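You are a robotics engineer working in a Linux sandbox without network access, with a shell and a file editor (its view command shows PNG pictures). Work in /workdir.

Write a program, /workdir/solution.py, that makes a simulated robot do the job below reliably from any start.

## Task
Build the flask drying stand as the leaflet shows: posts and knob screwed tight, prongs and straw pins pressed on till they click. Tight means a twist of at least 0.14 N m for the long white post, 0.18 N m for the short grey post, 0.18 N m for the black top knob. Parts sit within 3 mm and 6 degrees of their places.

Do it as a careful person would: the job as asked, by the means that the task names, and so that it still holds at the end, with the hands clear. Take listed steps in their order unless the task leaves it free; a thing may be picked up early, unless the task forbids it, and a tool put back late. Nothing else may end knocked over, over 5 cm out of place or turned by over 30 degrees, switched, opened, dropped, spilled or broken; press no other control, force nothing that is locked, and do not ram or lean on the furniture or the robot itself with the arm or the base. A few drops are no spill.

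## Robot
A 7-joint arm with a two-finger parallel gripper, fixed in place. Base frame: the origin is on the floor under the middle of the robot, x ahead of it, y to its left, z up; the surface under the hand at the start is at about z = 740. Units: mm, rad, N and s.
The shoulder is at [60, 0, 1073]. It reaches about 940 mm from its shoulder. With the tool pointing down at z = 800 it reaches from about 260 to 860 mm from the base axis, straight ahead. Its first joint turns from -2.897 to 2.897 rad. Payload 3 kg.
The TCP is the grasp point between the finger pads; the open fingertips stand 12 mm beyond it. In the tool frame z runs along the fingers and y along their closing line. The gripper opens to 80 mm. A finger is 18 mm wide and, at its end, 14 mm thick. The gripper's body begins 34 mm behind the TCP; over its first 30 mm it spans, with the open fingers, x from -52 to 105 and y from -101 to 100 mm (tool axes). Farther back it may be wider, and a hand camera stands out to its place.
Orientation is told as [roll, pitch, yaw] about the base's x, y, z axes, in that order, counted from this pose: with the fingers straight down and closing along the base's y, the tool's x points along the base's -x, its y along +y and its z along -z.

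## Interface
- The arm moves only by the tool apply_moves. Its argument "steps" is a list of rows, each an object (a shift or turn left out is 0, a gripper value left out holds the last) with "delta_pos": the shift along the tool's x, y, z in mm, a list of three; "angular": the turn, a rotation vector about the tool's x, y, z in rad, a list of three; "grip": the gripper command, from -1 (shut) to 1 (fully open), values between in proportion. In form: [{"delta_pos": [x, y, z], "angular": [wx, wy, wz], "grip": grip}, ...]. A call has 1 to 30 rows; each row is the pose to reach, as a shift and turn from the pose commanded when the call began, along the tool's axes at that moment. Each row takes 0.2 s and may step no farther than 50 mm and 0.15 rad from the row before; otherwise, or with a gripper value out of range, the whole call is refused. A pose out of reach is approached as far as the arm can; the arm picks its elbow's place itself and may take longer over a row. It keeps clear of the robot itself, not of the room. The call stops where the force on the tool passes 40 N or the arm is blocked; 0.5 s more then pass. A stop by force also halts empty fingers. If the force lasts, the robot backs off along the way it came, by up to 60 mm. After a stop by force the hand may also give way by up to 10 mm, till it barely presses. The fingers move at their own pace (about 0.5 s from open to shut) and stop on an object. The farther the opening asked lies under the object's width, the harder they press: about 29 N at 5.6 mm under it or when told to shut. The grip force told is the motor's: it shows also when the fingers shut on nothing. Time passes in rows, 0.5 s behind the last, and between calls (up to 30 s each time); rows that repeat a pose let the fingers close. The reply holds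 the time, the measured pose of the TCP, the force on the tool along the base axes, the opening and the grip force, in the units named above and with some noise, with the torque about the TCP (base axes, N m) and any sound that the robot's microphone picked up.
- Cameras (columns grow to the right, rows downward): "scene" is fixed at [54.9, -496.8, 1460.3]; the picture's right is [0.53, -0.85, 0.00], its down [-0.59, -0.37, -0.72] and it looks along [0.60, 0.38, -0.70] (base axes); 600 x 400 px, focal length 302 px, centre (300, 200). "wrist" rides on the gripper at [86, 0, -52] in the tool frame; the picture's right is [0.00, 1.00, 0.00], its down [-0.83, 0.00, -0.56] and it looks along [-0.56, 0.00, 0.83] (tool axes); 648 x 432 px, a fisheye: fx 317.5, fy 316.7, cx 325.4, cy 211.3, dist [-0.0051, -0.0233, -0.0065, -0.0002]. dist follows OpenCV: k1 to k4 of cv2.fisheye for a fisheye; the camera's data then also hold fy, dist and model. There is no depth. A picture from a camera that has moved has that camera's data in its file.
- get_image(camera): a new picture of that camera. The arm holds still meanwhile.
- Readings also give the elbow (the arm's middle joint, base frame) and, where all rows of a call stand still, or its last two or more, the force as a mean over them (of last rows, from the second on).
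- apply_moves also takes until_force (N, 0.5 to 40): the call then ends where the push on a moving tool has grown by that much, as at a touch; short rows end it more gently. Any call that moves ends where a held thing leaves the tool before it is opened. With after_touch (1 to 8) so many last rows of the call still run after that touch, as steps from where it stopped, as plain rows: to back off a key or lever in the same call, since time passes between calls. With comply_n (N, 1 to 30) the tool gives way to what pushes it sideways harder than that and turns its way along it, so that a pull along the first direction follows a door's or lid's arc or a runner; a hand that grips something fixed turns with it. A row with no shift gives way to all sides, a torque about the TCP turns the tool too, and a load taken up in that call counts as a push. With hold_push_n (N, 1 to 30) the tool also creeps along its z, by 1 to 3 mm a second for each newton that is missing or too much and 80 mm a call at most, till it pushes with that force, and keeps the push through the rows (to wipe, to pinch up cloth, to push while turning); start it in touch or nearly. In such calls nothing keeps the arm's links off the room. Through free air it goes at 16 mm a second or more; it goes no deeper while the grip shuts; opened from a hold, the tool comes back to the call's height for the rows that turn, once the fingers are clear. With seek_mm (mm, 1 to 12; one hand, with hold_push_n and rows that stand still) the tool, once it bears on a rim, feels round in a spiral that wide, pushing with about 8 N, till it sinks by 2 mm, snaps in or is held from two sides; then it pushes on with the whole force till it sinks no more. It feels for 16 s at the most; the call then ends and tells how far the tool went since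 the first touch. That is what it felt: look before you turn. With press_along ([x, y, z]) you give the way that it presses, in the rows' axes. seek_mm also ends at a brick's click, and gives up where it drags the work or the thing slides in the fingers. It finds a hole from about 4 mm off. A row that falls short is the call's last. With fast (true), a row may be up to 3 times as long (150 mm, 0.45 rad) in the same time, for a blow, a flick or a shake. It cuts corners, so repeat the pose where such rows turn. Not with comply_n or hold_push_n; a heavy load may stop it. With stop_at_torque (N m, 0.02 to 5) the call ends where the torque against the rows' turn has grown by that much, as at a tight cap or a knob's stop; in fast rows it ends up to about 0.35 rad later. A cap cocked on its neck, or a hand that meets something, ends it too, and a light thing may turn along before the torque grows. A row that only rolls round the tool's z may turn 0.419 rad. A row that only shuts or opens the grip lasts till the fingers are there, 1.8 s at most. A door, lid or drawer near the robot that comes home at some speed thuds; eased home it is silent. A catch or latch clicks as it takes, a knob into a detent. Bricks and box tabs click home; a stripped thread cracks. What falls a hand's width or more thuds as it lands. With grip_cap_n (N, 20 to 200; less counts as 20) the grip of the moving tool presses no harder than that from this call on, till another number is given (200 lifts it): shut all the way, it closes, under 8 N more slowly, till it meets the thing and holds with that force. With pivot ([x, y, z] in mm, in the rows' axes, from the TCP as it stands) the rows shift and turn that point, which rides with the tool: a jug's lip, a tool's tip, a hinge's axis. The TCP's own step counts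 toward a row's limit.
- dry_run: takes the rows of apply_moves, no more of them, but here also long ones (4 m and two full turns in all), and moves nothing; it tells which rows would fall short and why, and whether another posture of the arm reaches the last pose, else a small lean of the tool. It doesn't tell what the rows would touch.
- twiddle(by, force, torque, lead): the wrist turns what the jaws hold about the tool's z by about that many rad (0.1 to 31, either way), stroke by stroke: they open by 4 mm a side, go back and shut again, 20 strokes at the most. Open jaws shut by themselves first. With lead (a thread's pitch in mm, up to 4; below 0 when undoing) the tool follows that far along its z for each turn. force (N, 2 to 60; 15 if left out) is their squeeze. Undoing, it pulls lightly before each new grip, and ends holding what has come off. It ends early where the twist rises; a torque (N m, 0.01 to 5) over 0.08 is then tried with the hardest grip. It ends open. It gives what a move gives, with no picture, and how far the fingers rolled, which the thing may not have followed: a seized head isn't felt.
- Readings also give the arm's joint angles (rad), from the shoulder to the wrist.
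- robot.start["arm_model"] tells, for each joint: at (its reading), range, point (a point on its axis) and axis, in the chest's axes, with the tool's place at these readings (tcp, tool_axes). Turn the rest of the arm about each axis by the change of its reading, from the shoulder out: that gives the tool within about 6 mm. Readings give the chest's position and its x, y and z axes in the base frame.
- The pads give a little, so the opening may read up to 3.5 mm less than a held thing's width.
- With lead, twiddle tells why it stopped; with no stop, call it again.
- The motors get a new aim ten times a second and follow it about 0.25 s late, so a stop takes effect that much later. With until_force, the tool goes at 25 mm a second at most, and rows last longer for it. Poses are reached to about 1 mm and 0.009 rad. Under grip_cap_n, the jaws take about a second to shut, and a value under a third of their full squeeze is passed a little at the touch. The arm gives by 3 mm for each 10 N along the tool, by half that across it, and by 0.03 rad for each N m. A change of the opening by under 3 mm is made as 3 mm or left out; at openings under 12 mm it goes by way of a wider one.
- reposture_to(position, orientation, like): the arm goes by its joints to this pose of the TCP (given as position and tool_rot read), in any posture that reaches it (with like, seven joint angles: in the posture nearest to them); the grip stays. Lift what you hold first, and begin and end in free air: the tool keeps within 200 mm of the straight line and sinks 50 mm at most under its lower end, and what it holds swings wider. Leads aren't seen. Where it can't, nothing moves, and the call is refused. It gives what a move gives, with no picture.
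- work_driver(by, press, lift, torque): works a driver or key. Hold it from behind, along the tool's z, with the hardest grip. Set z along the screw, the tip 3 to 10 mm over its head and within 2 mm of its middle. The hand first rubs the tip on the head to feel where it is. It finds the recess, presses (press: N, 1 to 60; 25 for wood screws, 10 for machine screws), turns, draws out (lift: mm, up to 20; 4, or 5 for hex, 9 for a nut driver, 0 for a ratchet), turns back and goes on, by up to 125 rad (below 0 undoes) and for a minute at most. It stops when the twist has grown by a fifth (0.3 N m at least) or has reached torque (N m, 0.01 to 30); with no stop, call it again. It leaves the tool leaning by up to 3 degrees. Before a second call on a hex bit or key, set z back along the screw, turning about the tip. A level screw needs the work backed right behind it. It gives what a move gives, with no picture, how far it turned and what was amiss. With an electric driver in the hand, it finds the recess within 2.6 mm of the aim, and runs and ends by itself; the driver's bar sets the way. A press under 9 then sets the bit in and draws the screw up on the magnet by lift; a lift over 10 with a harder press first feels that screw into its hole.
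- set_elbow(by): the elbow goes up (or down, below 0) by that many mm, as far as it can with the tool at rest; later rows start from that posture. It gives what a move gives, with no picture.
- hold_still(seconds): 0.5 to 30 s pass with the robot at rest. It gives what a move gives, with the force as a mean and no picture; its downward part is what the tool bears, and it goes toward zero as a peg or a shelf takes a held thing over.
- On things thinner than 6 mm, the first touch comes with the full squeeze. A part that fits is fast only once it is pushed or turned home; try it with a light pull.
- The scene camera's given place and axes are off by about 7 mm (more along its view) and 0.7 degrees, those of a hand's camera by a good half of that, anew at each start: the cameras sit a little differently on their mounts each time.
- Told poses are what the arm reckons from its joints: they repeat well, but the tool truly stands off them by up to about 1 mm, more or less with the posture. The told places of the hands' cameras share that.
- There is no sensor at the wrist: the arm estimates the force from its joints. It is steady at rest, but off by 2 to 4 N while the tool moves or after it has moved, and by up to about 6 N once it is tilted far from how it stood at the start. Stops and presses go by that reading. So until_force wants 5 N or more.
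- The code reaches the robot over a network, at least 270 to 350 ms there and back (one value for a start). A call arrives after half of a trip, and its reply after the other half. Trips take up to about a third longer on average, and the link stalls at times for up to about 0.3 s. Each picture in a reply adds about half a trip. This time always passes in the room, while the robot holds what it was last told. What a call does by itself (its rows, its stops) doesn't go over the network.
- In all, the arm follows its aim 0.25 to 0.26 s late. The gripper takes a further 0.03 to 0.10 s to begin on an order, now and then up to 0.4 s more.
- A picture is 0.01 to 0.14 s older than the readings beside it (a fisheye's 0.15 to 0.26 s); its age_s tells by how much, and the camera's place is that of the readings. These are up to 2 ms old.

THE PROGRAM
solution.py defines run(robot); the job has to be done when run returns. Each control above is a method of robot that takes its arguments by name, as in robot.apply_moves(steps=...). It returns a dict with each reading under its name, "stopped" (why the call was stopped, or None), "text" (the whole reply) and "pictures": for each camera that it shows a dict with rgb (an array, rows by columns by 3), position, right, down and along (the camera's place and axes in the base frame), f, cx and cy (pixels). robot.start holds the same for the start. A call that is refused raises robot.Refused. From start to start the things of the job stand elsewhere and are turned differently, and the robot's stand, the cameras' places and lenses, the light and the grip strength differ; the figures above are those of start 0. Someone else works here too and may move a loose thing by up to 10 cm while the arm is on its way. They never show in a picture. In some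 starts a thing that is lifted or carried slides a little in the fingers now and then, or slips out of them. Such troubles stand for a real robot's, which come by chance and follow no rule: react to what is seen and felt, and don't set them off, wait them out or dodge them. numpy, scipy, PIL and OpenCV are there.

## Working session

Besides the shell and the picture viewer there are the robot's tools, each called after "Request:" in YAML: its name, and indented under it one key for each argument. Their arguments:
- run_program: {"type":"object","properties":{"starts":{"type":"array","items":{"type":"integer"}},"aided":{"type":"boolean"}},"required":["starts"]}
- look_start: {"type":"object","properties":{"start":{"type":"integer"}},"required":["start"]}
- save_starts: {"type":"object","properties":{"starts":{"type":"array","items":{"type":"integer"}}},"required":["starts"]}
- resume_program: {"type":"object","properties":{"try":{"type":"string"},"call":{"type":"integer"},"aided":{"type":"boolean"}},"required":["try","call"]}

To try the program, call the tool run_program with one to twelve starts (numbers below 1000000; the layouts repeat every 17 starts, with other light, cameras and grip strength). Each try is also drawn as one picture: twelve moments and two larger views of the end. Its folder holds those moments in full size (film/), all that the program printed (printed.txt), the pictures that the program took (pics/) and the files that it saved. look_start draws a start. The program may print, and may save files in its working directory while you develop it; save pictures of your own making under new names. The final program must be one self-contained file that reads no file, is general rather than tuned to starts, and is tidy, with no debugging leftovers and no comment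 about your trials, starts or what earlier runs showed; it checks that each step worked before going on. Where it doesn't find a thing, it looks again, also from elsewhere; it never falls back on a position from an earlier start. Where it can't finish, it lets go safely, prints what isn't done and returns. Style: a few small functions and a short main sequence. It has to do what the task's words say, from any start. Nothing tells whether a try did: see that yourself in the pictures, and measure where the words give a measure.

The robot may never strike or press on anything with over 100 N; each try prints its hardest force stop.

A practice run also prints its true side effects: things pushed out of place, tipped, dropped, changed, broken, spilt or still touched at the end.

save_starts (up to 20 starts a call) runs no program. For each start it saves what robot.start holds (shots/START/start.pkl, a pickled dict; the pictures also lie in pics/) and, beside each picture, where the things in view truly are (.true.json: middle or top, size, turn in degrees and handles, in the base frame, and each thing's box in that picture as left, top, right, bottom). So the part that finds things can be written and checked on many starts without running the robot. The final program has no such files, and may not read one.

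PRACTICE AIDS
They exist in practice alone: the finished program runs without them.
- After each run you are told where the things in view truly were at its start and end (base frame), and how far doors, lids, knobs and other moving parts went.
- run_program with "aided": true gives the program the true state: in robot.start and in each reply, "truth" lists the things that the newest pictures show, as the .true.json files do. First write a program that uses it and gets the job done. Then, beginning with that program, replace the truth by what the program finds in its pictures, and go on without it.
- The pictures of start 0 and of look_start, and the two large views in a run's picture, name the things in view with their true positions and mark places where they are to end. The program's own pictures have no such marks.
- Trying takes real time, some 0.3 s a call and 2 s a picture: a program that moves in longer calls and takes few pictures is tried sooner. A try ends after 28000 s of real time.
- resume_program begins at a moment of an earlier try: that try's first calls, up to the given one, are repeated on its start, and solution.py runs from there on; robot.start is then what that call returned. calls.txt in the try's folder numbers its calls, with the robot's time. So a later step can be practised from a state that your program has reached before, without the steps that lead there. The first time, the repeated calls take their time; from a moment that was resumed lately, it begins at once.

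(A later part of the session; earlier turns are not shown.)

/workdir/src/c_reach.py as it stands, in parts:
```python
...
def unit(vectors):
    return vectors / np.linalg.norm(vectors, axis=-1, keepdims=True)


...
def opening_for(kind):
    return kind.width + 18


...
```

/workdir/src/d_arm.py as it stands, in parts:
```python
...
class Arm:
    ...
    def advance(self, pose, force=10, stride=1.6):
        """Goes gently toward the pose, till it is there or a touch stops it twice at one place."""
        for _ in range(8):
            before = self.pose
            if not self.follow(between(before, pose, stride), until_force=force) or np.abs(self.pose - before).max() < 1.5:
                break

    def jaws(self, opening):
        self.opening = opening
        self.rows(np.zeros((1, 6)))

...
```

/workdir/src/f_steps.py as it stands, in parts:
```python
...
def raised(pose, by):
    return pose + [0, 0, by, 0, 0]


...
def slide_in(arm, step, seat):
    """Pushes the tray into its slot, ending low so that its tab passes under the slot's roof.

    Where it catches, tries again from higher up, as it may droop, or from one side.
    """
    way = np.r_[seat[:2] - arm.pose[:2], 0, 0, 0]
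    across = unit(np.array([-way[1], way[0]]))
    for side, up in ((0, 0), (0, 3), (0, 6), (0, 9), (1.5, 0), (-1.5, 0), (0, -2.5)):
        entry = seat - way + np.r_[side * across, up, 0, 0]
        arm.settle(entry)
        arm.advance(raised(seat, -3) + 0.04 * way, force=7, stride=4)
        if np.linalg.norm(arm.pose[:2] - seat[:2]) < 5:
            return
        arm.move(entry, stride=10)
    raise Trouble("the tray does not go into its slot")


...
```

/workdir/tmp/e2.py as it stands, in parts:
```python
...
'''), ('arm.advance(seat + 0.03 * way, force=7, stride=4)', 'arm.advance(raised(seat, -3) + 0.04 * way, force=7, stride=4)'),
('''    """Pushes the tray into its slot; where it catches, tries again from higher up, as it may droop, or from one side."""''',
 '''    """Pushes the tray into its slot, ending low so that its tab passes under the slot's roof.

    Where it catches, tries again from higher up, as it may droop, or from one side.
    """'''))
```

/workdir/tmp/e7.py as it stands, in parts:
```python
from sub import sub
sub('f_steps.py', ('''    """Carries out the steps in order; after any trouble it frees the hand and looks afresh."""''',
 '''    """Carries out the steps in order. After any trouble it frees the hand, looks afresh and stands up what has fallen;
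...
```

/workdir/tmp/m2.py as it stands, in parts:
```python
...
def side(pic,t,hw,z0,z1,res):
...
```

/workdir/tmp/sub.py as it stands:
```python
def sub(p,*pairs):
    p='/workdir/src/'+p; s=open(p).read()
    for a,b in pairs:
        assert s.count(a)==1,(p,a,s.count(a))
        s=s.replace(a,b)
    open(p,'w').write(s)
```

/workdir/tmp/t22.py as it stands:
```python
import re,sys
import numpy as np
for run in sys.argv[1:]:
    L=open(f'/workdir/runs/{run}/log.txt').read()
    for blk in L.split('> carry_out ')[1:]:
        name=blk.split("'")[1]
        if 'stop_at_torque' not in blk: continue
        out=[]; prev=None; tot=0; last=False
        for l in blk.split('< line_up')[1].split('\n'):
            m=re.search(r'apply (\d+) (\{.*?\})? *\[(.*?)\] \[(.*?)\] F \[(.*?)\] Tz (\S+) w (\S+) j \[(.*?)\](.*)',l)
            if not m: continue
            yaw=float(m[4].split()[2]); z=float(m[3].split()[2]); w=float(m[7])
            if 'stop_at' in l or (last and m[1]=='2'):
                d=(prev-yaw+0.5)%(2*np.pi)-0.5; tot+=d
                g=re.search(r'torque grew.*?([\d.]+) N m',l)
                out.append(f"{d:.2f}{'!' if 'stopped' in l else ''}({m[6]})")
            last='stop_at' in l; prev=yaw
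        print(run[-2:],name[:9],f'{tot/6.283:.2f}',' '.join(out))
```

```bash
cd /workdir && cat > solution.py <<'EOF'
import numpy as np
def roll(robot, by, grip=-1, step=0.4, **k):
    t = np.linspace(0, by, int(abs(by)/step)+2)[1:]
    return robot.apply_moves(steps=[{"angular":[0,0,float(a)],"grip":grip} for a in t], **k)
def run(robot):
    yaw0 = robot.start["tool_rot"][2]
    OPEN = (robot.start["grip_width"]+19)/40-1
    def back():
        r = robot.apply_moves(steps=[{"grip":OPEN}])
        roll(robot, (r["tool_rot"][2]-yaw0+np.pi)%(2*np.pi)-np.pi, OPEN)
    for grip in (OPEN, -1):
        out = []
        for lim in (0.1, 0.15, 0.2, 0.25, 0.3, 0.35, 0.4, 0.5, 0.6) if grip == -1 else (0.05, 0.1, 0.15, 0.2, 0.25):
            for rep in range(2):
                back()
                roll(robot, -0.3, OPEN); roll(robot, 0.3, OPEN)
                robot.apply_moves(steps=[{"grip":grip}])
                r = roll(robot, 1.2, grip, step=0.12, stop_at_torque=lim)
                out.append(f"{lim}:{'STOP' if r['stopped'] else 'ran'}@{(yaw0-r['tool_rot'][2])%(2*np.pi):.2f}" + (r["text"][r["text"].find("heard"):][:30] if "heard" in r["text"] else ""))
        print("open" if grip != -1 else "shut", r["grasp_force"], *out)
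    back()
EOF
awk '$0 ~ /^\[ *(3[4-9][0-9]) /' runs/043_start85/log.txt | grep -E "stop_at|carry|apply 2 " | cut -c1-230 | head -24; python tmp/t22.py $(cd runs; ls -d 043_*)
```

```text
[ 342 p 62 t 688.8]      apply 2  [765.7 -19.7 965.7] [-0.   -0.01  3.03] F [-1.  0.  0.] Tz 0.05 w 50.1 j [-0.34  0.62  0.39  1.49 -0.25  1.08 -2.92]  
[ 344 p 62 t 694.0]      apply 12 {'stop_at_torque': 0.25} [765.5 -20.1 964.6] [-0.   -0.   -1.66] F [ 0. -1. -0.] Tz -0.12 w 31.1 j [ 0.28  0.62 -0.39  1.5   0.26  1.07  1.49]  
[ 347 p 62 t 699.9]      apply 2  [765.7 -19.6 965.9] [ 0.   -0.    3.03] F [-1.  1. -0.] Tz -0.11 w 50.1 j [-0.31  0.62  0.36  1.49 -0.24  1.07 -2.93]  
[ 348 p 62 t 701.2]      apply 2  [766.  -19.8 964.7] [ 0.   -0.    3.03] F [-0.  1.  0.] Tz -0.03 w 50.1 j [-0.31  0.62  0.36  1.5  -0.24  1.07 -2.93]  
[ 350 p 62 t 706.4]      apply 12 {'stop_at_torque': 0.25} [765.9 -20.  964.2] [-0.   -0.   -1.66] F [-1.  1. -0.] Tz -0.11 w 31.1 j [ 0.27  0.62 -0.39  1.5   0.25  1.07  1.5 ]  
[ 353 p 62 t 712.2]      apply 2  [765.7 -19.5 964.2] [ 0.   -0.    3.03] F [-1.  1. -1.] Tz -0.06 w 50.1 j [-0.32  0.62  0.37  1.5  -0.24  1.07 -2.92]  
[ 355 p 62 t 717.2]      apply 12 {'stop_at_torque': 0.25} [765.7 -20.3 963.4] [-0.    0.   -1.67] F [-1. -1. -0.] Tz -0.14 w 31.1 j [ 0.27  0.62 -0.38  1.5   0.25  1.07  1.5 ]  
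[ 358 p 62 t 723.1]      apply 2  [765.7 -20.4 963.3] [ 0.   -0.    3.04] F [ 0.  2. -0.] Tz -0.1 w 50.1 j [-0.33  0.62  0.39  1.5  -0.26  1.07 -2.93]  
[ 360 p 62 t 725.8]      apply 12 {'stop_at_torque': 0.25} [765.5 -20.2 963.2] [ 0.   -0.    2.75] F [-1.  1.  0.] Tz -0.1 w 31.1 j [-0.3   0.62  0.35  1.5  -0.22  1.07 -2.66] stopped in row 3: the torque grew by the amount asked;
[ 362 p 62 t 728.3]      apply 2  [765.1 -19.2 962.9] [ 0.   -0.   -2.98] F [-1.  0. -1.] Tz 0.0 w 50.1 j [-0.37  0.63  0.44  1.5  -0.29  1.07 -3.17]  
[ 363 p 62 t 729.5]      apply 2  [766.4 -20.9 963.9] [ 0.   -0.   -2.99] F [-1.  1. -1.] Tz -0.14 w 50.1 j [-0.37  0.64  0.44  1.49 -0.29  1.08 -3.16]  
[ 365 p 62 t 732.2]      apply 5 {'stop_at_torque': 0.25} [766.1 -20.4 964. ] [ 0.   -0.    2.96] F [1. 3. 0.] Tz -0.04 w 31.1 j [-0.33  0.62  0.38  1.49 -0.25  1.07 -2.85] stopped in row 3: the torque grew by the amount asked; th
[ 368 p 62 t 735.9]      apply 2  [766.  -20.4 962.9] [ 0.   -0.   -2.98] F [-0.  2. -1.] Tz -0.1 w 50.1 j [-0.37  0.64  0.44  1.49 -0.29  1.08 -3.17]  
[ 370 p 62 t 738.9]      apply 5 {'stop_at_torque': 0.25} [767.  -20.1 962.4] [0.  0.  3.1] F [1. 2. 1.] Tz -0.03 w 31.1 j [-0.35  0.63  0.41  1.5  -0.27  1.07 -2.98] stopped in row 3: the torque grew by the amount asked; the comm
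[ 373 p 62 t 742.6]      apply 2  [766.9 -20.4 962.5] [ 0.    0.   -2.95] F [-0.  1. -0.] Tz -0.17 w 50.1 j [-0.38  0.64  0.45  1.5  -0.3   1.07 -3.2 ]  
[ 375 p 62 t 745.6]      apply 5 {'stop_at_torque': 0.25} [766.9 -20.1 962.4] [ 0.    0.   -3.09] F [-1.  2. -1.] Tz -0.04 w 31.4 j [-0.36  0.63  0.43  1.5  -0.28  1.07 -3.06] stopped in row 2: the torque grew by the amount asked;
[ 378 p 62 t 749.4]      apply 2  [766.9 -19.8 962.5] [ 0.    0.   -2.96] F [-1.  0. -1.] Tz -0.22 w 50.4 j [-0.38  0.64  0.45  1.5  -0.3   1.07 -3.19]  
[ 380 p 62 t 752.0]      apply 5 {'stop_at_torque': 0.25} [767.  -20.2 962.4] [0.   0.   3.13] F [-1.  1. -1.] Tz 0.03 w 31.1 j [-0.36  0.63  0.42  1.5  -0.28  1.07 -3.  ] stopped in row 2: the torque grew by the amount asked; the
[ 383 p 62 t 755.7]      apply 2  [765.7 -19.9 962.7] [ 0.    0.   -2.96] F [-1.  1. -1.] Tz -0.22 w 50.1 j [-0.38  0.64  0.45  1.5  -0.3   1.07 -3.19]  
[ 385 p 62 t 758.2]      apply 5 {'stop_at_torque': 0.25} [765.6 -20.1 962.5] [ 0.    0.   -3.06] F [-0.  0. -0.] Tz -0.23 w 31.1 j [-0.37  0.63  0.44  1.5  -0.29  1.07 -3.09] stopped in row 2: the torque grew by the amount asked;
[ 386 p 62 t 759.6]      apply 2  [765.6 -20.2 962.4] [0.   0.   2.52] F [-1. -0.  1.] Tz 0.21 w 31.6 j [-0.28  0.61  0.32  1.5  -0.21  1.06 -2.43]  
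[ 389 p 63 t 762.6] > carry_out (6, 'brush cup')
78 long whit 3.50 4.69(-0.06) 4.70(0.05) 4.70(-0.1) 4.70(0.22) 0.25!(0.1) 0.05!(-0.08) 0.07!(-0.16) 0.17!(0.02) 0.37!(-0.04) 1.57!(-0.06) 0.69(0.24)
78 short gre 3.32 4.70(0.06) 4.70(0.05) 4.71(-0.07) 4.70(-0.04) 0.35!(0.28) 0.23!(0.14) 0.21!(0.21) 0.20!(-0.25) 0.20!(0.09) 0.17!(0.29) 0.70(-0.04)
78 top knob 6.38 3.50!(0.08) 0.41!(0.09) 1.59(-0.05) 4.70(0.03) 4.70(0.09) 4.70(-0.1) 4.70(0.12) 4.70(-0.08) 4.70(0.06) 1.06!(0.08) 1.60(0.02) 1.71!(0.1) 0.22!(0.21) 0.29!(0.34) 0.29!(0.11) 0.51!(0.01) 0.69(0.15)
79 long whit 3.39 4.71(-0.11) 4.70(0.16) 0.85!(0.05) 1.60(0.0) 4.70(-0.12) 2.40!(-0.01) 0.12!(0.09) 0.79!(-0.04) 0.71!(0.16) 0.69(0.24)
79 short gre 3.34 4.70(0.03) 4.70(-0.06) 4.70(0.02) 4.70(-0.01) 0.50!(-0.21) 0.71!(-0.11) 0.24!(-0.04) 0.70(0.41)
79 top knob 6.35 4.69(-0.01) 4.70(-0.04) 4.70(-0.04) 4.69(-0.04) 4.71(0.2) 4.69(0.14) 4.70(-0.09) 4.70(0.03) 0.69!(0.06) 0.20!(-0.23) 0.11!(-0.02) 0.11!(-0.04) 0.23!(0.11) 0.27!(0.12) 0.69(0.14)
80 long whit 3.31 4.71(0.01) 4.71(0.0) 4.71(-0.11) 4.70!(-0.16) 0.19!(0.04) 0.15!(0.16) 0.65!(-0.07) 0.07!(-0.05) 0.22!(0.07) 0.69(0.23)
80 short gre 3.32 1.82!(-0.05) 1.60(-0.01) 4.71(0.08) 4.70(0.0) 4.69(0.04) 1.59!(-0.11) 0.20!(0.01) 0.20!(-0.08) 0.14!(0.03) 0.27!(0.01) 0.21!(0.11) 0.70(0.29)
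80 top knob 6.32 4.70(-0.08) 4.71(-0.03) 4.71(-0.03) 2.06!(0.1) 1.60(0.02) 4.70(-0.02) 4.70(-0.05) 4.70(-0.01) 4.69(-0.03) 1.29!(0.2) 0.35!(0.04) 0.19!(0.04) 0.20!(0.07) 0.23!(-0.02) 0.15!(0.13) 0.69(0.45)
81 long whit 3.34 4.70(-0.13) 4.70(-0.12) 4.70(0.02) 4.66!(-0.29) 0.20!(-0.05) 0.08!(0.0) 0.61!(-0.02) 0.04!(0.08) 0.62!(-0.14) 0.69(0.16)
81 short gre 3.33 4.70(-0.09) 4.70(0.01) 4.70(-0.1) 4.70(0.08) 0.31!(-0.02) 0.62!(-0.07) 0.11!(-0.15) 0.39!(0.09) 0.70(0.11)
81 top knob 6.32 4.70(-0.04) 4.71(-0.06) 4.70(0.01) 4.70(-0.13) 4.70(-0.07) 4.71(-0.19) 4.70(0.03) 4.70(-0.09) 0.37!(0.05) 0.20!(0.14) 0.30!(-0.23) 0.23!(-0.01) 0.26!(-0.01) 0.70(0.15)
82 long whit 3.28 4.71(-0.09) 4.70(0.0) 1.20!(0.04) 1.59(0.0) 4.70(-0.01) 1.94!(-0.14) 0.13!(0.09) 0.18!(0.07) 0.28!(0.04) 0.10!(-0.21) 0.38!(0.01) 0.69(0.2)
82 short gre 3.35 0.90!(-0.06) 1.60!(0.03) 0.76!(0.08) 1.60(-0.01) 4.70(-0.1) 4.71(-0.02) 4.70(0.14) 0.67!(0.09) 0.18!(0.1) 0.03!(-0.01) 0.48!(0.02) 0.69(0.24)
82 top knob 6.30 4.70(0.1) 4.71(0.02) 3.59!(0.08) 1.60(0.03) 4.69(0.04) 4.70(0.12) 4.70(0.16) 2.92!(-0.09) 1.60(0.14) 4.52!(-0.11) 0.20!(-0.22) 0.06!(-0.01) 0.31!(-0.11) 0.16!(-0.06) 0.38!(0.15) 0.70(0.07)
83 long whit 3.32 4.70(0.0) 4.71(0.11) 4.70(-0.18) 4.70!(-0.26) 0.11!(0.03) 0.08!(0.06) 1.16!(0.02) 0.69(0.12)
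83 short gre 3.36 4.70(-0.04) 4.70(-0.12) 4.70(-0.03) 4.69(-0.1) 0.92!(-0.01) 0.14!(-0.01) 0.53!(-0.02) 0.69(0.27)
83 top knob 6.31 4.70(-0.15) 4.70(-0.03) 4.70(-0.04) 4.70(-0.05) 4.70(-0.07) 4.70(-0.12) 4.70(-0.08) 4.69(-0.16) 0.12!(-0.06) 0.43!(0.09) 0.07!(-0.12) 0.09!(0.01) 0.34!(0.06) 0.30!(-0.2) 0.69(0.16)
84 long whit 3.31 4.70(0.15) 0.34!(0.05) 1.61(0.12) 4.70(0.04) 4.69(-0.02) 2.98!(0.14) 0.38!(0.01) 0.19!(0.14) 0.14!(0.09) 0.16!(0.06) 0.24!(0.04) 0.68(0.42)
84 short gre 3.34 4.70(-0.08) 1.08!(0.02) 1.61(-0.07) 4.71(0.03) 4.70(0.15) 2.57!(0.09) 0.27!(0.06) 0.65!(0.1) 0.69(0.11)
84 top knob 6.31 4.70(-0.06) 4.70(-0.01) 4.69(0.22) 4.69(-0.03) 4.70(-0.1) 4.69(-0.05) 4.70(0.14) 4.70(0.12) 0.58!(-0.06) 0.14!(0.04) 0.31!(0.15) 0.33!(0.0) 0.69(0.55)
85 long whit 3.31 4.71(-0.23) 4.70(-0.18) 4.70(-0.02) 4.70(0.07) 0.24!(-0.2) 0.59!(-0.19) 0.17!(0.0) 0.30!(-0.06) 0.69(-0.04)
85 short gre 3.34 4.69(-0.06) 4.70(-0.07) 4.70(-0.14) 4.70(-0.06) 0.84!(-0.15) 0.04!(0.01) 0.62!(-0.09) 0.70(0.09)
85 top knob 6.30 4.71(-0.09) 4.71(-0.09) 4.71(-0.1) 4.70(-0.15) 4.70(0.0) 4.70(-0.12) 4.69(-0.11) 4.70(-0.14) 0.29!(-0.1) 0.33!(-0.04) 0.21!(-0.03) 0.14!(-0.04) 0.19!(0.03) 0.10!(-0.23) 0.70(0.21)
86 long whit 3.44 4.70(0.29) 4.69(-0.07) 4.70(0.15) 4.69!(0.35) 0.10!(0.23) 1.59(0.47) 0.05!(0.27) 0.38!(0.24) 0.69(0.61)
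86 short gre 3.33 4.70(0.19) 4.70(0.38) 4.70(0.19) 4.70(0.26) 0.57!(0.46) 0.29!(0.04) 0.31!(0.33) 0.22!(0.31) 0.69(0.74)
86 top knob 6.32 2.92!(0.2) 1.59(0.3) 4.70(0.15) 4.70(0.23) 4.70(0.29) 4.70(0.22) 4.70(0.12) 4.70(0.18) 4.70!(0.26) 0.66!(0.29) 0.44!(0.39) 0.08!(0.35) 0.37!(0.4) 0.69(0.4)
87 long whit 3.31 4.70(-0.13) 4.70(-0.17) 4.70(-0.08) 4.69(0.09) 0.24!(-0.15) 0.08!(-0.3) 0.07!(0.12) 0.56!(-0.22) 0.07!(0.04) 0.29!(-0.02) 0.70(0.08)
87 short gre 3.28 4.70(-0.11) 4.69(-0.19) 4.70(-0.19) 4.69(0.01) 0.46!(-0.15) 0.06!(-0.01) 0.07!(0.07) 0.08!(0.23) 0.34!(-0.01) 0.09!(-0.17) 0.69(-0.02)
87 top knob 6.33 4.70(0.13) 4.69(-0.19) 4.69(-0.08) 4.70(-0.03) 4.70(-0.04) 4.70(-0.12) 4.71(0.0) 4.69!(-0.04) 0.45!(0.28) 0.35!(-0.04) 0.36!(-0.09) 0.28!(-0.14) 0.69(0.27)
88 long whit 3.32 4.70(-0.1) 4.71(-0.06) 4.70(-0.14) 4.70(0.04) 0.17!(-0.04) 0.23!(0.09) 0.28!(0.1) 0.67!(-0.2) 0.69(0.23)
88 short gre 3.34 4.70(0.04) 4.69(0.0) 4.69(0.08) 4.70(-0.04) 0.52!(0.05) 0.32!(-0.02) 0.42!(-0.12) 0.25!(-0.03) 0.68(0.16)
88 top knob 6.33 4.70(-0.14) 4.71(0.01) 4.69(-0.1) 4.71(-0.06) 4.70(0.02) 3.25!(-0.03) 1.60(-0.03) 4.71(0.04) 4.69(0.13) 0.14!(-0.03) 0.41!(-0.16) 0.11!(0.07) 0.30!(0.01) 0.29!(0.01) 0.70(0.14)
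89 long whit 3.32 4.70(-0.07) 4.70(0.17) 4.71(0.12) 4.70(0.33) 0.08!(0.12) 0.23!(-0.05) 0.36!(0.24) 0.35!(0.27) 0.34!(0.11) 0.70(0.24)
89 short gre 3.50 4.70(0.05) 4.69(0.08) 4.70(-0.02) 4.70(0.07) 2.48!(-0.03) 0.04!(0.2) 0.69(0.11)
89 top knob 6.37 4.70(0.17) 4.69(0.02) 4.71(0.01) 4.70(0.11) 4.70(-0.01) 4.70(0.09) 4.70(0.22) 4.70(0.13) 0.35!(0.23) 0.18!(0.08) 0.28!(0.2) 0.25!(0.2) 0.10!(0.08) 0.53!(-0.04) 0.70(0.17)
```

Request:
resume_program:
  try: "043_start85"
  call: 256

```text
start 85: the program ran to its end; ended at 765 s after 170 calls; force stops 0; side effects: none; picture: runs/046_start85/film.png
truly, at the start (base frame, mm): white drip tray middle [501.0, 343.0, 750.0], turned 53.0 degrees; green prong tip middle [877.0, 295.0, 752.0], turned -163.0 degrees; green prong tip middle [721.0, 297.0, 752.0], turned -58.0 degrees; green prong tip middle [649.0, -300.0, 752.0], turned 76.0 degrees; green prong tip middle [548.0, 51.0, 752.0], turned 33.0 degrees; brush cup middle [781.0, 181.0, 776.0], turned 166.0 degrees; green lid dish middle [539.0, -73.0, 750.0], turned -103.0 degrees; seal hanger middle [741.0, -319.0, 750.0], turned 48.0 degrees; flask prong middle [578.0, 171.0, 809.0], turned 19.0 degrees; flask prong middle [787.0, 279.0, 809.0], turned 68.0 degrees; flask prong middle [539.0, -266.0, 809.0], turned 100.0 degrees; flask prong middle [487.0, -398.0, 809.0], turned 78.0 degrees; straw pin middle [671.0, 197.0, 790.0], turned -56.0 degrees; straw pin middle [718.0, 249.0, 790.0], turned -124.0 degrees; long white post middle [624.0, -440.0, 795.0], turned 20.0 degrees; short grey post middle [650.0, -210.0, 782.0], turned -50.0 degrees
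truly, at the end (base frame, mm): white drip tray middle [682.0, -19.0, 758.0], turned -90.0 degrees; green prong tip middle [877.0, 295.0, 752.0], turned -163.0 degrees; green prong tip middle [721.0, 297.0, 752.0], turned -58.0 degrees; green prong tip middle [649.0, -300.0, 752.0], turned 76.0 degrees; green prong tip middle [480.0, 148.0, 752.0], turned 36.0 degrees; brush cup middle [781.0, 181.0, 776.0], turned 166.0 degrees; green lid dish middle [766.0, -20.0, 866.0], turned -102.0 degrees; seal hanger middle [741.0, -319.0, 750.0], turned 48.0 degrees; flask prong middle [578.0, 171.0, 809.0], turned 19.0 degrees; flask prong middle [787.0, 279.0, 809.0], turned 68.0 degrees; flask prong middle [539.0, -266.0, 809.0], turned 100.0 degrees; flask prong middle [487.0, -398.0, 809.0], turned 78.0 degrees; straw pin middle [671.0, 197.0, 790.0], turned -56.0 degrees; straw pin middle [718.0, 249.0, 790.0], turned -124.0 degrees; long white post middle [766.0, -19.0, 833.0], turned 52.0 degrees; short grey post middle [766.0, -19.0, 918.0], turned 24.0 degrees
open 0.0 0.05:STOP@0.27 0.05:STOP@0.15 0.1:ran@1.20 0.1:STOP@0.39 0.15:ran@1.20 0.15:STOP@1.20 0.2:ran@1.20 0.2:ran@1.20 0.25:ran@1.20 0.25:ran@1.21
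shut 23.6 0.1:STOP@0.01 0.1:STOP@0.01 0.15:STOP@0.02 0.15:STOP@0.02 0.2:STOP@0.07 0.2:STOP@0.07 0.25:STOP@0.23 0.25:STOP@0.05 0.3:STOP@0.34 0.3:STOP@0.04 0.35:STOP@0.20 0.35:STOP@0.22 0.4:STOP@0.19 0.4:STOP@0.36 0.5:ran@1.19 0.5:ran@1.20 0.6:ran@1.20 0.6:ran@1.20
```

```bash
cd /workdir && sed -n 112,140p runs/043_start85/log.txt | cut -c1-250; tmp/mktray 043_start85; cd tmp; python t16.py 042,043 2>&1 | cut -c1-220
```

```text
[  74 p 24 t 164.8] < target [492.39 351.19 740.  ] 2.487
[  75 p 24 t 167.2]      apply 4  [547.1 309.5 770. ] [0.   0.   2.48] F [-0. -1. -0.] Tz -0.04 w 48.2 j [ 0.48  0.61  0.08  2.09 -0.11  0.45 -1.84]  
[  76 p 24 t 168.5]      apply 2  [546.9 309.6 757.9] [0.   0.   2.49] F [-0.  0. -1.] Tz -0.03 w 48.2 j [ 0.48  0.64  0.08  2.08 -0.12  0.43 -1.84]  
[  77 p 24 t 170.3]      apply 1  [546.9 309.5 757.8] [0.   0.   2.48] F [-0.  0. -1.] Tz -0.03 w 29.7 j [ 0.48  0.64  0.08  2.08 -0.12  0.44 -1.84]  
[  78 p 24 t 171.8]      apply 3  [547.  309.7 772.5] [0.   0.   2.48] F [-0. -0. -0.] Tz -0.21 w 29.4 j [ 0.47  0.6   0.09  2.09 -0.11  0.46 -1.84]  
[  78 p 24 t 171.8] < fetch -0.0011287338635010968 [-68.62   0.21  16.41]
[  78 p 24 t 171.8] > line_up 
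[  79 p 24 t 177.3]      apply 22  [515.7  28.8 915.8] [-0.    0.    0.37] F [-1.  1. -0.] Tz -0.1 w 29.4 j [ 0.23 -0.01 -0.17  2.54 -0.01  0.61 -0.3 ]  
[  80 p 24 t 179.4]      apply 6  [510.6 -20.7 890.6] [-0.    0.   -0.01] F [-1.  1.  0.] Tz -0.11 w 29.4 j [ 0.17  0.04 -0.22  2.56  0.02  0.54 -0.05]  
[  81 p 25 t 179.4]     pic
[  81 p 25 t 179.4] > see_held 
[  81 p 25 t 179.4] < see_held True [-69.56   0.9   16.41]
[  82 p 25 t 183.0]      apply 10  [509.2 -20.8 767.2] [-0.  0. -0.] F [-1.  2.  0.] Tz 0.01 w 29.4 j [ 0.14  0.41 -0.14  2.52  0.25  0.22 -0.22]  
[  83 p 26 t 183.0]     pic
[  83 p 26 t 183.0] > see_held 
[  83 p 26 t 183.0] < see_held True [-69.63   0.72  16.41]
[  84 p 26 t 184.9]      apply 2  [509.2 -20.8 767.2] [-0.    0.   -0.01] F [-1.  1.  1.] Tz 0.12 w 29.4 j [ 0.14  0.41 -0.14  2.52  0.25  0.23 -0.22]  
[  84 p 26 t 184.9] < line_up [627.4  -20.53 766.41  -0.01   0.  ] [-69.63   0.72  16.41]
[  84 p 26 t 184.9] < base [726.03 -20.48 740.  ] -0.0011
[  85 p 26 t 186.2]      apply 2  [509.2 -20.8 767.2] [-0.    0.   -0.01] F [-0.  1.  1.] Tz 0.11 w 29.4 j [ 0.14  0.41 -0.14  2.52  0.25  0.23 -0.22]  
[  86 p 26 t 191.6]      apply 22 {'until_force': 7} [596.8 -20.9 765.6] [ 0.   -0.   -0.01] F [-2.  0.  2.] Tz -0.12 w 29.4 j [ 0.14  0.55 -0.15  2.23  0.22  0.37 -0.18]  
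[  87 p 26 t 194.2]      apply 9 {'until_force': 7} [624.2 -20.1 765.6] [ 0.   -0.   -0.01] F [-1.  1.  4.] Tz -0.03 w 29.4 j [ 0.14  0.6  -0.15  2.13  0.21  0.43 -0.17] stopped in row 9: the force on the tool changed by as much as was asked; the com
[  88 p 26 t 195.6]      apply 2 {'until_force': 7} [624.2 -20.  765.7] [ 0.    0.   -0.01] F [0. 1. 1.] Tz 0.0 w 29.4 j [ 0.14  0.6  -0.15  2.13  0.21  0.43 -0.17] stopped in row 2: the force on the tool changed by as much as was asked; the commande
[  89 p 26 t 197.4]      apply 1  [624.3 -20.1 764.8] [ 0.    0.   -0.01] F [-0.  1.  0.] Tz 0.06 w 47.6 j [ 0.14  0.6  -0.15  2.13  0.21  0.43 -0.17]  
[  90 p 26 t 199.1]      apply 4  [624.5 -19.7 820.2] [ 0.    0.   -0.01] F [ 0.  1. -1.] Tz -0.25 w 47.6 j [ 0.16  0.47 -0.19  2.16  0.17  0.53 -0.14]  
[  91 p 27 t 199.1]     pic
[  91 p 27 t 199.1] > carry_out (1, 'long white post')
[  91 p 27 t 199.1] > fetch 
[  91 p 27 t 199.1] > pick_up ('long white post', array([ 624.91, -440.66,  740.  ]), (0, 0), array([ 624.91, -440.66,  819.  ,   -0.66,    0.  ]), array([766.03, -20.52, 857.  ,  -0.03,   0.  ]), 25)
call 84
042_start66 True tab [-30.07   1.82  10.99] 0.018 q 0.85 stop-seat [-1.26  0.17 -0.48] z 766.5  [0.   0.   0.01] F [-2.  0.  0.] Tz 0.01 w 29.3  TOUCH yaw 0.01
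042_start67 True tab [-29.04  -0.69   8.51] 0.001 q 0.89 stop-seat [-0.33  0.41 -0.08] z 767.0  [-0. -0.  0.] F [-2. -1.  0.] Tz 0.06 w 29.2  TOUCH yaw 0.0
042_start68 True tab [-28.4   -0.91   7.2 ] -0.003 q 0.9 stop-seat [-0.92  0.03 -1.05] z 765.7  [-0.   -0.01 -0.01] F [-2. -1.  2.] Tz 0.08 w 29.3  TOUCH yaw -0.01
042_start69 True tab [-29.    -0.41   8.57] 0.004 q 0.92 stop-seat [ 1.3  -0.09 -1.4 ] z 765.5  [-0.   -0.01  0.01] F [-1.  0. -1.] Tz -0.16 w 29.2  TOUCH yaw 0.01
042_start70 True tab [-29.73   1.44  10.6 ] 0.011 q 0.86 stop-seat [-1.27  0.36 -0.65] z 766.1  [-0.  0.  0.] F [-3.  0.  1.] Tz -0.21 w 29.6  TOUCH yaw 0.0
042_start71 True tab [-28.5    0.32   7.66] 0.002 q 0.7 stop-seat [-0.57  0.54 -1.32] z 765.3  [ 0.    0.   -3.13] F [-1.  0.  2.] Tz -0.07 w 29.4  TOUCH yaw 3.15
042_start72 True tab [-30.19  -0.22   6.34] -0.006 q 0.71 stop-seat [ 0.41  0.38 -0.52] z 765.9  [ 0.   -0.   -3.14] F [-3. -0.  4.] Tz -0.1 w 29.4  TOUCH yaw 3.14
042_start73 True tab [-28.88  -0.8    8.44] -0.001 q 0.93 stop-seat [-0.26  0.69  0.23] z 767.5  [0.   0.   0.01] F [-3.  1.  6.] Tz -0.1 w 29.4  TOUCH yaw 0.01
042_start74 True tab [-28.9    0.36   8.05] -0.004 q 0.88 stop-seat [ 1.26  0.89 -0.94] z 766.3  [-0.    0.   -0.01] F [-2.  0.  1.] Tz 0.1 w 29.5  TOUCH yaw -0.01
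042_start75 True tab [-29.41   1.26  10.37] 0.007 q 0.86 stop-seat [-1.51  0.48  0.2 ] z 767.2  [0. 0. 0.] F [-1. -1.  1.] Tz -0.05 w 29.3  TOUCH yaw -0.0
042_start76 True tab [-29.08  -0.28   8.67] 0.004 q 0.87 stop-seat [ 1.03 -0.19 -0.21] z 766.3  [0. 0. 0.] F [-1.  0. -0.] Tz 0.06 w 29.4  TOUCH yaw 0.0
042_start77 True tab [-29.55   1.2   10.54] 0.013 q 0.86 stop-seat [-1.16 -0.17 -0.28] z 767.3  [0. 0. 0.] F [-3.  0. -0.] Tz -0.09 w 29.2  TOUCH yaw -0.0
043_start78 True tab [-28.74  -0.53   8.21] -0.002 q 0.91 stop-seat [-0.8   0.03  1.56] z 768.7  [ 0.    0.08 -0.  ] F [-2.  1.  1.] Tz 0.03 w 29.2  TOUCH yaw -0.0
043_start79 True tab [-28.78   0.83   8.2 ] 0.002 q 0.9 stop-seat [ 0.16 -0.65 -0.9 ] z 766.3  [0. 0. 0.] F [-1.  1. -0.] Tz 0.17 w 29.4  TOUCH yaw -0.0
043_start80 True tab [-29.76   0.39  10.78] 0.009 q 0.86 stop-seat [-0.3  -0.34 -0.6 ] z 766.7  [ 0. -0. -0.] F [-2. -3.  2.] Tz -0.07 w 29.3  TOUCH yaw -0.0
043_start81 True tab [-28.96  -0.14   8.52] 0.001 q 0.91 stop-seat [ 1.31  0.13 -0.95] z 765.7  [ 0. -0.  0.] F [-3.  1.  0.] Tz 0.01 w 29.4  TOUCH yaw 0.0
043_start82 True tab [-28.58   0.93   7.54] -0.001 q 0.68 stop-seat [ 0.32 -0.07 -0.99] z 766.7  [-0.    0.   -3.14] F [-2. -1.  0.] Tz 0.2 w 29.4  TOUCH yaw 3.14
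043_start83 True tab [-29.37  -0.66   8.97] -0.004 q 0.89 stop-seat [ 1.44  0.41 -1.25] z 766.4  [-0.   -0.    0.01] F [-2.  2. -3.] Tz -0.22 w 29.4  TOUCH yaw 0.01
043_start84 True tab [-29.28  -0.14  10.28] 0.002 q 0.87 stop-seat [ 0.06  0.06 -1.09] z 766.5  [-0. -0. -0.] F [-0. -0.  1.] Tz 0.09 w 29.4  TOUCH yaw -0.0
043_start85 True tab [-31.85   0.88   9.71] 0.006 q 0.92 stop-seat [-3.2   0.53 -0.71] z 765.7  [ 0.    0.   -0.01] F [0. 1. 1.] Tz 0.0 w 29.4  TOUCH yaw -0.01
043_start86 True tab [-29.46   0.15  10.65] 0.001 q 0.9 stop-seat [ 1.23 -0.06 -0.85] z 767.0  [0. 0. 0.] F [-3. -2.  2.] Tz 0.11 w 29.2  TOUCH yaw 0.0
043_start87 True tab [-29.44   1.12  10.38] 0.009 q 0.87 stop-seat [-0.56  0.73 -0.59] z 766.6  [ 0.   -0.01  0.  ] F [0. 2. 3.] Tz -0.26 w 29.4  TOUCH yaw -0.0
043_start88 True tab [-29.47   0.14   6.83] -0.001 q 0.71 stop-seat [ 0.59  0.32 -0.74] z 766.1  [ 0.   -0.   -3.14] F [-2.  1. -1.] Tz -0.11 w 29.2  TOUCH yaw 3.14
043_start89 True tab [-28.6   -1.05   7.29] -0.01 q 0.77 stop-seat [ 0.16  0.25 -0.14] z 767.8  [ 0.    0.01 -3.14] F [-1. -2.  1.] Tz -0.01 w 29.2  TOUCH yaw 3.14
```

Request:
resume_program:
  try: "043_start85"
  call: 84

```text
start 85: the program ran to its end; ended at 200 s after 7 calls; force stops 0; side effects: none; picture: runs/047_start85/film.png
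truly, at the start (base frame, mm): white drip tray middle [501.0, 343.0, 750.0], turned 53.0 degrees; green prong tip middle [877.0, 295.0, 752.0], turned -163.0 degrees; green prong tip middle [721.0, 297.0, 752.0], turned -58.0 degrees; green prong tip middle [649.0, -300.0, 752.0], turned 76.0 degrees; green prong tip middle [548.0, 51.0, 752.0], turned 33.0 degrees; brush cup middle [781.0, 181.0, 776.0], turned 166.0 degrees; green lid dish middle [539.0, -73.0, 750.0], turned -103.0 degrees; seal hanger middle [741.0, -319.0, 750.0], turned 48.0 degrees; flask prong middle [578.0, 171.0, 809.0], turned 19.0 degrees; flask prong middle [787.0, 279.0, 809.0], turned 68.0 degrees; flask prong middle [539.0, -266.0, 809.0], turned 100.0 degrees; flask prong middle [487.0, -398.0, 809.0], turned 78.0 degrees; straw pin middle [671.0, 197.0, 790.0], turned -56.0 degrees; straw pin middle [718.0, 249.0, 790.0], turned -124.0 degrees; long white post middle [624.0, -440.0, 795.0], turned 20.0 degrees; short grey post middle [650.0, -210.0, 782.0], turned -50.0 degrees
truly, at the end (base frame, mm): white drip tray middle [683.0, -19.0, 758.0], turned -90.0 degrees; green prong tip middle [877.0, 295.0, 752.0], turned -163.0 degrees; green prong tip middle [721.0, 297.0, 752.0], turned -58.0 degrees; green prong tip middle [649.0, -300.0, 752.0], turned 76.0 degrees; green prong tip middle [480.0, 148.0, 752.0], turned 36.0 degrees; brush cup middle [781.0, 181.0, 776.0], turned 166.0 degrees; green lid dish middle [384.0, -260.0, 750.0], turned -134.0 degrees; seal hanger middle [741.0, -319.0, 750.0], turned 48.0 degrees; flask prong middle [578.0, 171.0, 809.0], turned 19.0 degrees; flask prong middle [787.0, 279.0, 809.0], turned 68.0 degrees; flask prong middle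 [539.0, -266.0, 809.0], turned 100.0 degrees; flask prong middle [487.0, -398.0, 809.0], turned 78.0 degrees; straw pin middle [671.0, 197.0, 790.0], turned -56.0 degrees; straw pin middle [718.0, 249.0, 790.0], turned -124.0 degrees; long white post middle [624.0, -440.0, 795.0], turned 20.0 degrees; short grey post middle [650.0, -210.0, 782.0], turned -50.0 degrees
stop-seat [-0.6   0.13 -2.   -0.    0.  ]
tab [-29.58   2.14  10.5 ] base moved [-0.71 -0.02  0.  ]
Not done: drip tray, long white post, lid dish, short grey post, seal hanger, top knob, brush cup, straw pin, straw pin, flask prong, flask prong, flask prong, flask prong, prong tip, prong tip, prong tip, prong tip.
```

```bash
cd /workdir/tmp && cat > e1.py <<'EOF'
from sub import sub
sub('f_steps.py',
('''    """Pushes the tray into its slot, ending low so that its tab passes under the slot's roof.

    Where it catches, tries again from higher up, as it may droop, or from one side.
    """
    way = np.r_[seat[:2] - arm.pose[:2], 0, 0, 0]
    across = unit(np.array([-way[1], way[0]]))
''','''    """Pushes the tray into its slot; where it catches, tries again from higher up, as it may droop, or from one side.

    Its tab passes under the slot's roof only when it lies flat, so the push ends low and is finished with a fresh grip.
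    """
    way = np.r_[seat[:2] - arm.pose[:2], 0, 0, 0]
    across, beyond = unit(np.array([-way[1], way[0]])), raised(seat, -3) + 0.04 * way
'''),
('''        arm.advance(raised(seat, -3) + 0.04 * way, force=7, stride=4)
        if np.linalg.norm(arm.pose[:2] - seat[:2]) < 5:
            return
''','''        arm.advance(beyond, force=7, stride=4)
        if np.linalg.norm(arm.pose[:2] - seat[:2]) < 5:
            arm.jaws(opening_for(TRAY))
            arm.jaws(0)
            return arm.advance(np.r_[beyond[:2], arm.pose[2] - 1, arm.pose[3:]], force=7)
'''))
EOF
python e1.py; cd ..; tmp/mktray 043_start85; sed -i 's/raised(seat, -3) + 0.04/raised(seat, 3) + 0.04/' solution.py; grep -n "beyond" solution.py
```

```text
call 84
688:    """A stroke over the table that starts just beyond a fallen part and ends nearer to the robot; or None."""
1158:    across, beyond = unit(np.array([-way[1], way[0]])), raised(seat, 3) + 0.04 * way
1162:        arm.advance(beyond, force=7, stride=4)
1166:            return arm.advance(np.r_[beyond[:2], arm.pose[2] - 1, arm.pose[3:]], force=7)
```

Request:
resume_program:
  try: "043_start85"
  call: 84

```text
start 85: the program ran to its end; ended at 205 s after 11 calls; force stops 0; side effects: none; picture: runs/048_start85/film.png
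truly, at the start (base frame, mm): white drip tray middle [501.0, 343.0, 750.0], turned 53.0 degrees; green prong tip middle [877.0, 295.0, 752.0], turned -163.0 degrees; green prong tip middle [721.0, 297.0, 752.0], turned -58.0 degrees; green prong tip middle [649.0, -300.0, 752.0], turned 76.0 degrees; green prong tip middle [548.0, 51.0, 752.0], turned 33.0 degrees; brush cup middle [781.0, 181.0, 776.0], turned 166.0 degrees; green lid dish middle [539.0, -73.0, 750.0], turned -103.0 degrees; seal hanger middle [741.0, -319.0, 750.0], turned 48.0 degrees; flask prong middle [578.0, 171.0, 809.0], turned 19.0 degrees; flask prong middle [787.0, 279.0, 809.0], turned 68.0 degrees; flask prong middle [539.0, -266.0, 809.0], turned 100.0 degrees; flask prong middle [487.0, -398.0, 809.0], turned 78.0 degrees; straw pin middle [671.0, 197.0, 790.0], turned -56.0 degrees; straw pin middle [718.0, 249.0, 790.0], turned -124.0 degrees; long white post middle [624.0, -440.0, 795.0], turned 20.0 degrees; short grey post middle [650.0, -210.0, 782.0], turned -50.0 degrees
truly, at the end (base frame, mm): white drip tray middle [683.0, -20.0, 758.0], turned -90.0 degrees; green prong tip middle [877.0, 295.0, 752.0], turned -163.0 degrees; green prong tip middle [721.0, 297.0, 752.0], turned -58.0 degrees; green prong tip middle [649.0, -300.0, 752.0], turned 76.0 degrees; green prong tip middle [480.0, 148.0, 752.0], turned 36.0 degrees; brush cup middle [781.0, 181.0, 776.0], turned 166.0 degrees; green lid dish middle [384.0, -260.0, 750.0], turned -134.0 degrees; seal hanger middle [741.0, -319.0, 750.0], turned 48.0 degrees; flask prong middle [578.0, 171.0, 809.0], turned 19.0 degrees; flask prong middle [787.0, 279.0, 809.0], turned 68.0 degrees; flask prong middle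 [539.0, -266.0, 809.0], turned 100.0 degrees; flask prong middle [487.0, -398.0, 809.0], turned 78.0 degrees; straw pin middle [671.0, 197.0, 790.0], turned -56.0 degrees; straw pin middle [718.0, 249.0, 790.0], turned -124.0 degrees; long white post middle [624.0, -440.0, 795.0], turned 20.0 degrees; short grey post middle [650.0, -210.0, 782.0], turned -50.0 degrees
stop-seat [-0.9   0.63  2.7   0.   -0.  ]
tab [-29.25   0.26   8.64] base moved [-0.28 -0.04  0.  ]
Not done: drip tray, long white post, lid dish, short grey post, seal hanger, top knob, brush cup, straw pin, straw pin, flask prong, flask prong, flask prong, flask prong, prong tip, prong tip, prong tip, prong tip.
```

```bash
cd /workdir; cat runs/048_start85/log.txt | cut -c1-200
```

```text
[   1 p  0 t 186.2]      apply 2  [509.3 -20.7 767.2] [-0.    0.   -0.01] F [-1.  1.  0.] Tz 0.11 w 29.4 j [ 0.14  0.41 -0.14  2.52  0.25  0.23 -0.22]  
[   2 p  0 t 191.6]      apply 22 {'until_force': 7} [596.9 -20.5 769.5] [-0.    0.   -0.01] F [-1.  1. -2.] Tz -0.1 w 29.4 j [ 0.15  0.54 -0.16  2.23  0.21  0.39 -0.18]  
[   3 p  0 t 194.3]      apply 9 {'until_force': 7} [624.3 -19.9 769.6] [ 0.    0.01 -0.01] F [-1.  1. -1.] Tz -0.06 w 29.4 j [ 0.14  0.59 -0.16  2.13  0.21  0.45 -0.17] stopped in row 9: the force on
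[   4 p  0 t 195.7]      apply 2 {'until_force': 7} [624.3 -19.8 769.7] [ 0.   -0.   -0.01] F [-1.  1. -1.] Tz -0.06 w 29.4 j [ 0.14  0.59 -0.15  2.13  0.21  0.43 -0.17] stopped in row 2: the force on
[   5 p  0 t 197.4]      apply 1  [624.3 -19.9 770.9] [ 0.   -0.   -0.01] F [-0.  1. -0.] Tz -0.08 w 47.6 j [ 0.14  0.59 -0.15  2.13  0.21  0.44 -0.17]  
[   6 p  0 t 198.7]      apply 1  [624.  -19.5 770.5] [ 0.   -0.   -0.01] F [ 0.  1. -0.] Tz -0.09 w 29.4 j [ 0.14  0.59 -0.15  2.13  0.21  0.44 -0.17]  
[   7 p  0 t 200.3]      apply 6 {'until_force': 7} [626.4 -19.6 770.5] [ 0.   -0.   -0.01] F [-1.  1. -0.] Tz -0.11 w 29.4 j [ 0.14  0.59 -0.15  2.12  0.21  0.44 -0.17] stopped in row 4: the force on
[   8 p  0 t 201.7]      apply 4 {'until_force': 7} [626.5 -19.9 770.5] [ 0.   -0.   -0.01] F [-1.  0.  0.] Tz -0.03 w 29.4 j [ 0.14  0.59 -0.15  2.12  0.21  0.44 -0.17] stopped in row 3: the force on
[   9 p  0 t 203.0]      apply 1  [626.5 -19.9 770.5] [ 0.   -0.   -0.01] F [-0.  0. -0.] Tz -0.04 w 48.2 j [ 0.14  0.59 -0.15  2.12  0.21  0.44 -0.17]  
[  10 p  0 t 204.7]      apply 4  [626.3 -19.2 824.7] [ 0.   -0.   -0.01] F [-0.  2. -1.] Tz -0.24 w 48.2 j [ 0.16  0.46 -0.19  2.15  0.17  0.54 -0.14]  
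[  11 p  1 t 204.7]     pic
[  11 p  1 t 204.7] cpu 1.064624794
```

```bash
cd /workdir; ls runs/043_start81; grep -n "carry_out\|^.*! " runs/043_start81/log.txt | cut -c1-140; grep -n "carry_out\|^.*! " runs/043_start85/log.txt | cut -c1-140
```

```text
calls.txt
film
film.png
log.txt
pics
printed.txt
snaps.pkl
solution.py
60:[  38 p 16 t  67.0] > carry_out (0, 'drip tray')
142:[  95 p 27 t 216.0] > carry_out (1, 'long white post')
225:[ 164 p 32 t 325.3] > carry_out (2, 'lid dish')
258:[ 183 p 37 t 358.6] > carry_out (3, 'short grey post')
357:[ 262 p 45 t 492.2] > carry_out (4, 'seal hanger')
392:[ 283 p 50 t 535.1] > carry_out (5, 'top knob')
496:[ 373 p 55 t 691.5] > carry_out (6, 'brush cup')
528:[ 391 p 60 t 729.5] > carry_out (7, 'straw pin')
567:[ 416 p 65 t 767.6] > carry_out (8, 'straw pin')
625:[ 454 p 73 t 828.8] > carry_out (9, 'flask prong')
663:[ 478 p 78 t 866.1] > carry_out (10, 'flask prong')
702:[ 503 p 83 t 906.2] > carry_out (11, 'flask prong')
740:[ 527 p 88 t 941.6] > carry_out (12, 'flask prong')
843:[ 616 p 92 t1080.4] ! engage the flask prong does not go on
844:[ 616 p 92 t1080.4] ! carry_out the flask prong does not go on
878:[ 637 p 99 t1116.1] > carry_out (12, 'flask prong')
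917:[ 662 p104 t1182.2] > carry_out (13, 'prong tip')
962:[ 693 p109 t1235.2] > carry_out (14, 'prong tip')
998:[ 715 p114 t1269.3] > carry_out (15, 'prong tip')
1035:[ 738 p119 t1304.4] > carry_out (16, 'prong tip')
60:[  38 p 16 t  69.6] > carry_out (0, 'drip tray')
138:[  91 p 27 t 199.1] > carry_out (1, 'long white post')
218:[ 157 p 32 t 313.2] > carry_out (2, 'lid dish')
228:[ 163 p 34 t 326.4] ! confirm the lid dish is not where it was
229:[ 163 p 34 t 326.4] ! pick_up the lid dish is not where it was
230:[ 163 p 34 t 326.4] ! fetch the lid dish is not where it was
231:[ 163 p 34 t 326.4] ! carry_out the lid dish is not where it was
267:[ 179 p 40 t 354.0] > carry_out (2, 'lid dish')
302:[ 200 p 45 t 423.7] > carry_out (3, 'short grey post')
375:[ 259 p 50 t 531.0] > carry_out (4, 'seal hanger')
409:[ 279 p 55 t 568.0] > carry_out (5, 'top knob')
539:[ 389 p 63 t 762.6] > carry_out (6, 'brush cup')
577:[ 414 p 68 t 831.9] ! line_up the brush cup slipped out of the fingers
578:[ 414 p 68 t 831.9] ! carry_out the brush cup slipped out of the fingers
772:[ 557 p106 t1185.2] > carry_out (6, 'brush cup')
805:[ 576 p111 t1226.4] > carry_out (7, 'straw pin')
844:[ 601 p116 t1266.8] > carry_out (8, 'straw pin')
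881:[ 624 p121 t1305.7] > carry_out (9, 'flask prong')
919:[ 648 p126 t1345.3] > carry_out (10, 'flask prong')
958:[ 673 p131 t1386.4] > carry_out (11, 'flask prong')
996:[ 697 p136 t1424.6] > carry_out (12, 'flask prong')
1034:[ 721 p141 t1463.9] > carry_out (13, 'prong tip')
1070:[ 743 p146 t1498.6] > carry_out (14, 'prong tip')
1109:[ 768 p151 t1544.1] > carry_out (15, 'prong tip')
1151:[ 796 p156 t1589.1] > carry_out (16, 'prong tip')
1153:[ 796 p156 t1589.1] ! fetch no prong tip is to be seen
1154:[ 796 p156 t1589.1] ! carry_out no prong tip is to be seen
1176:[ 812 p162 t1615.1] > carry_out (16, 'prong tip')
```

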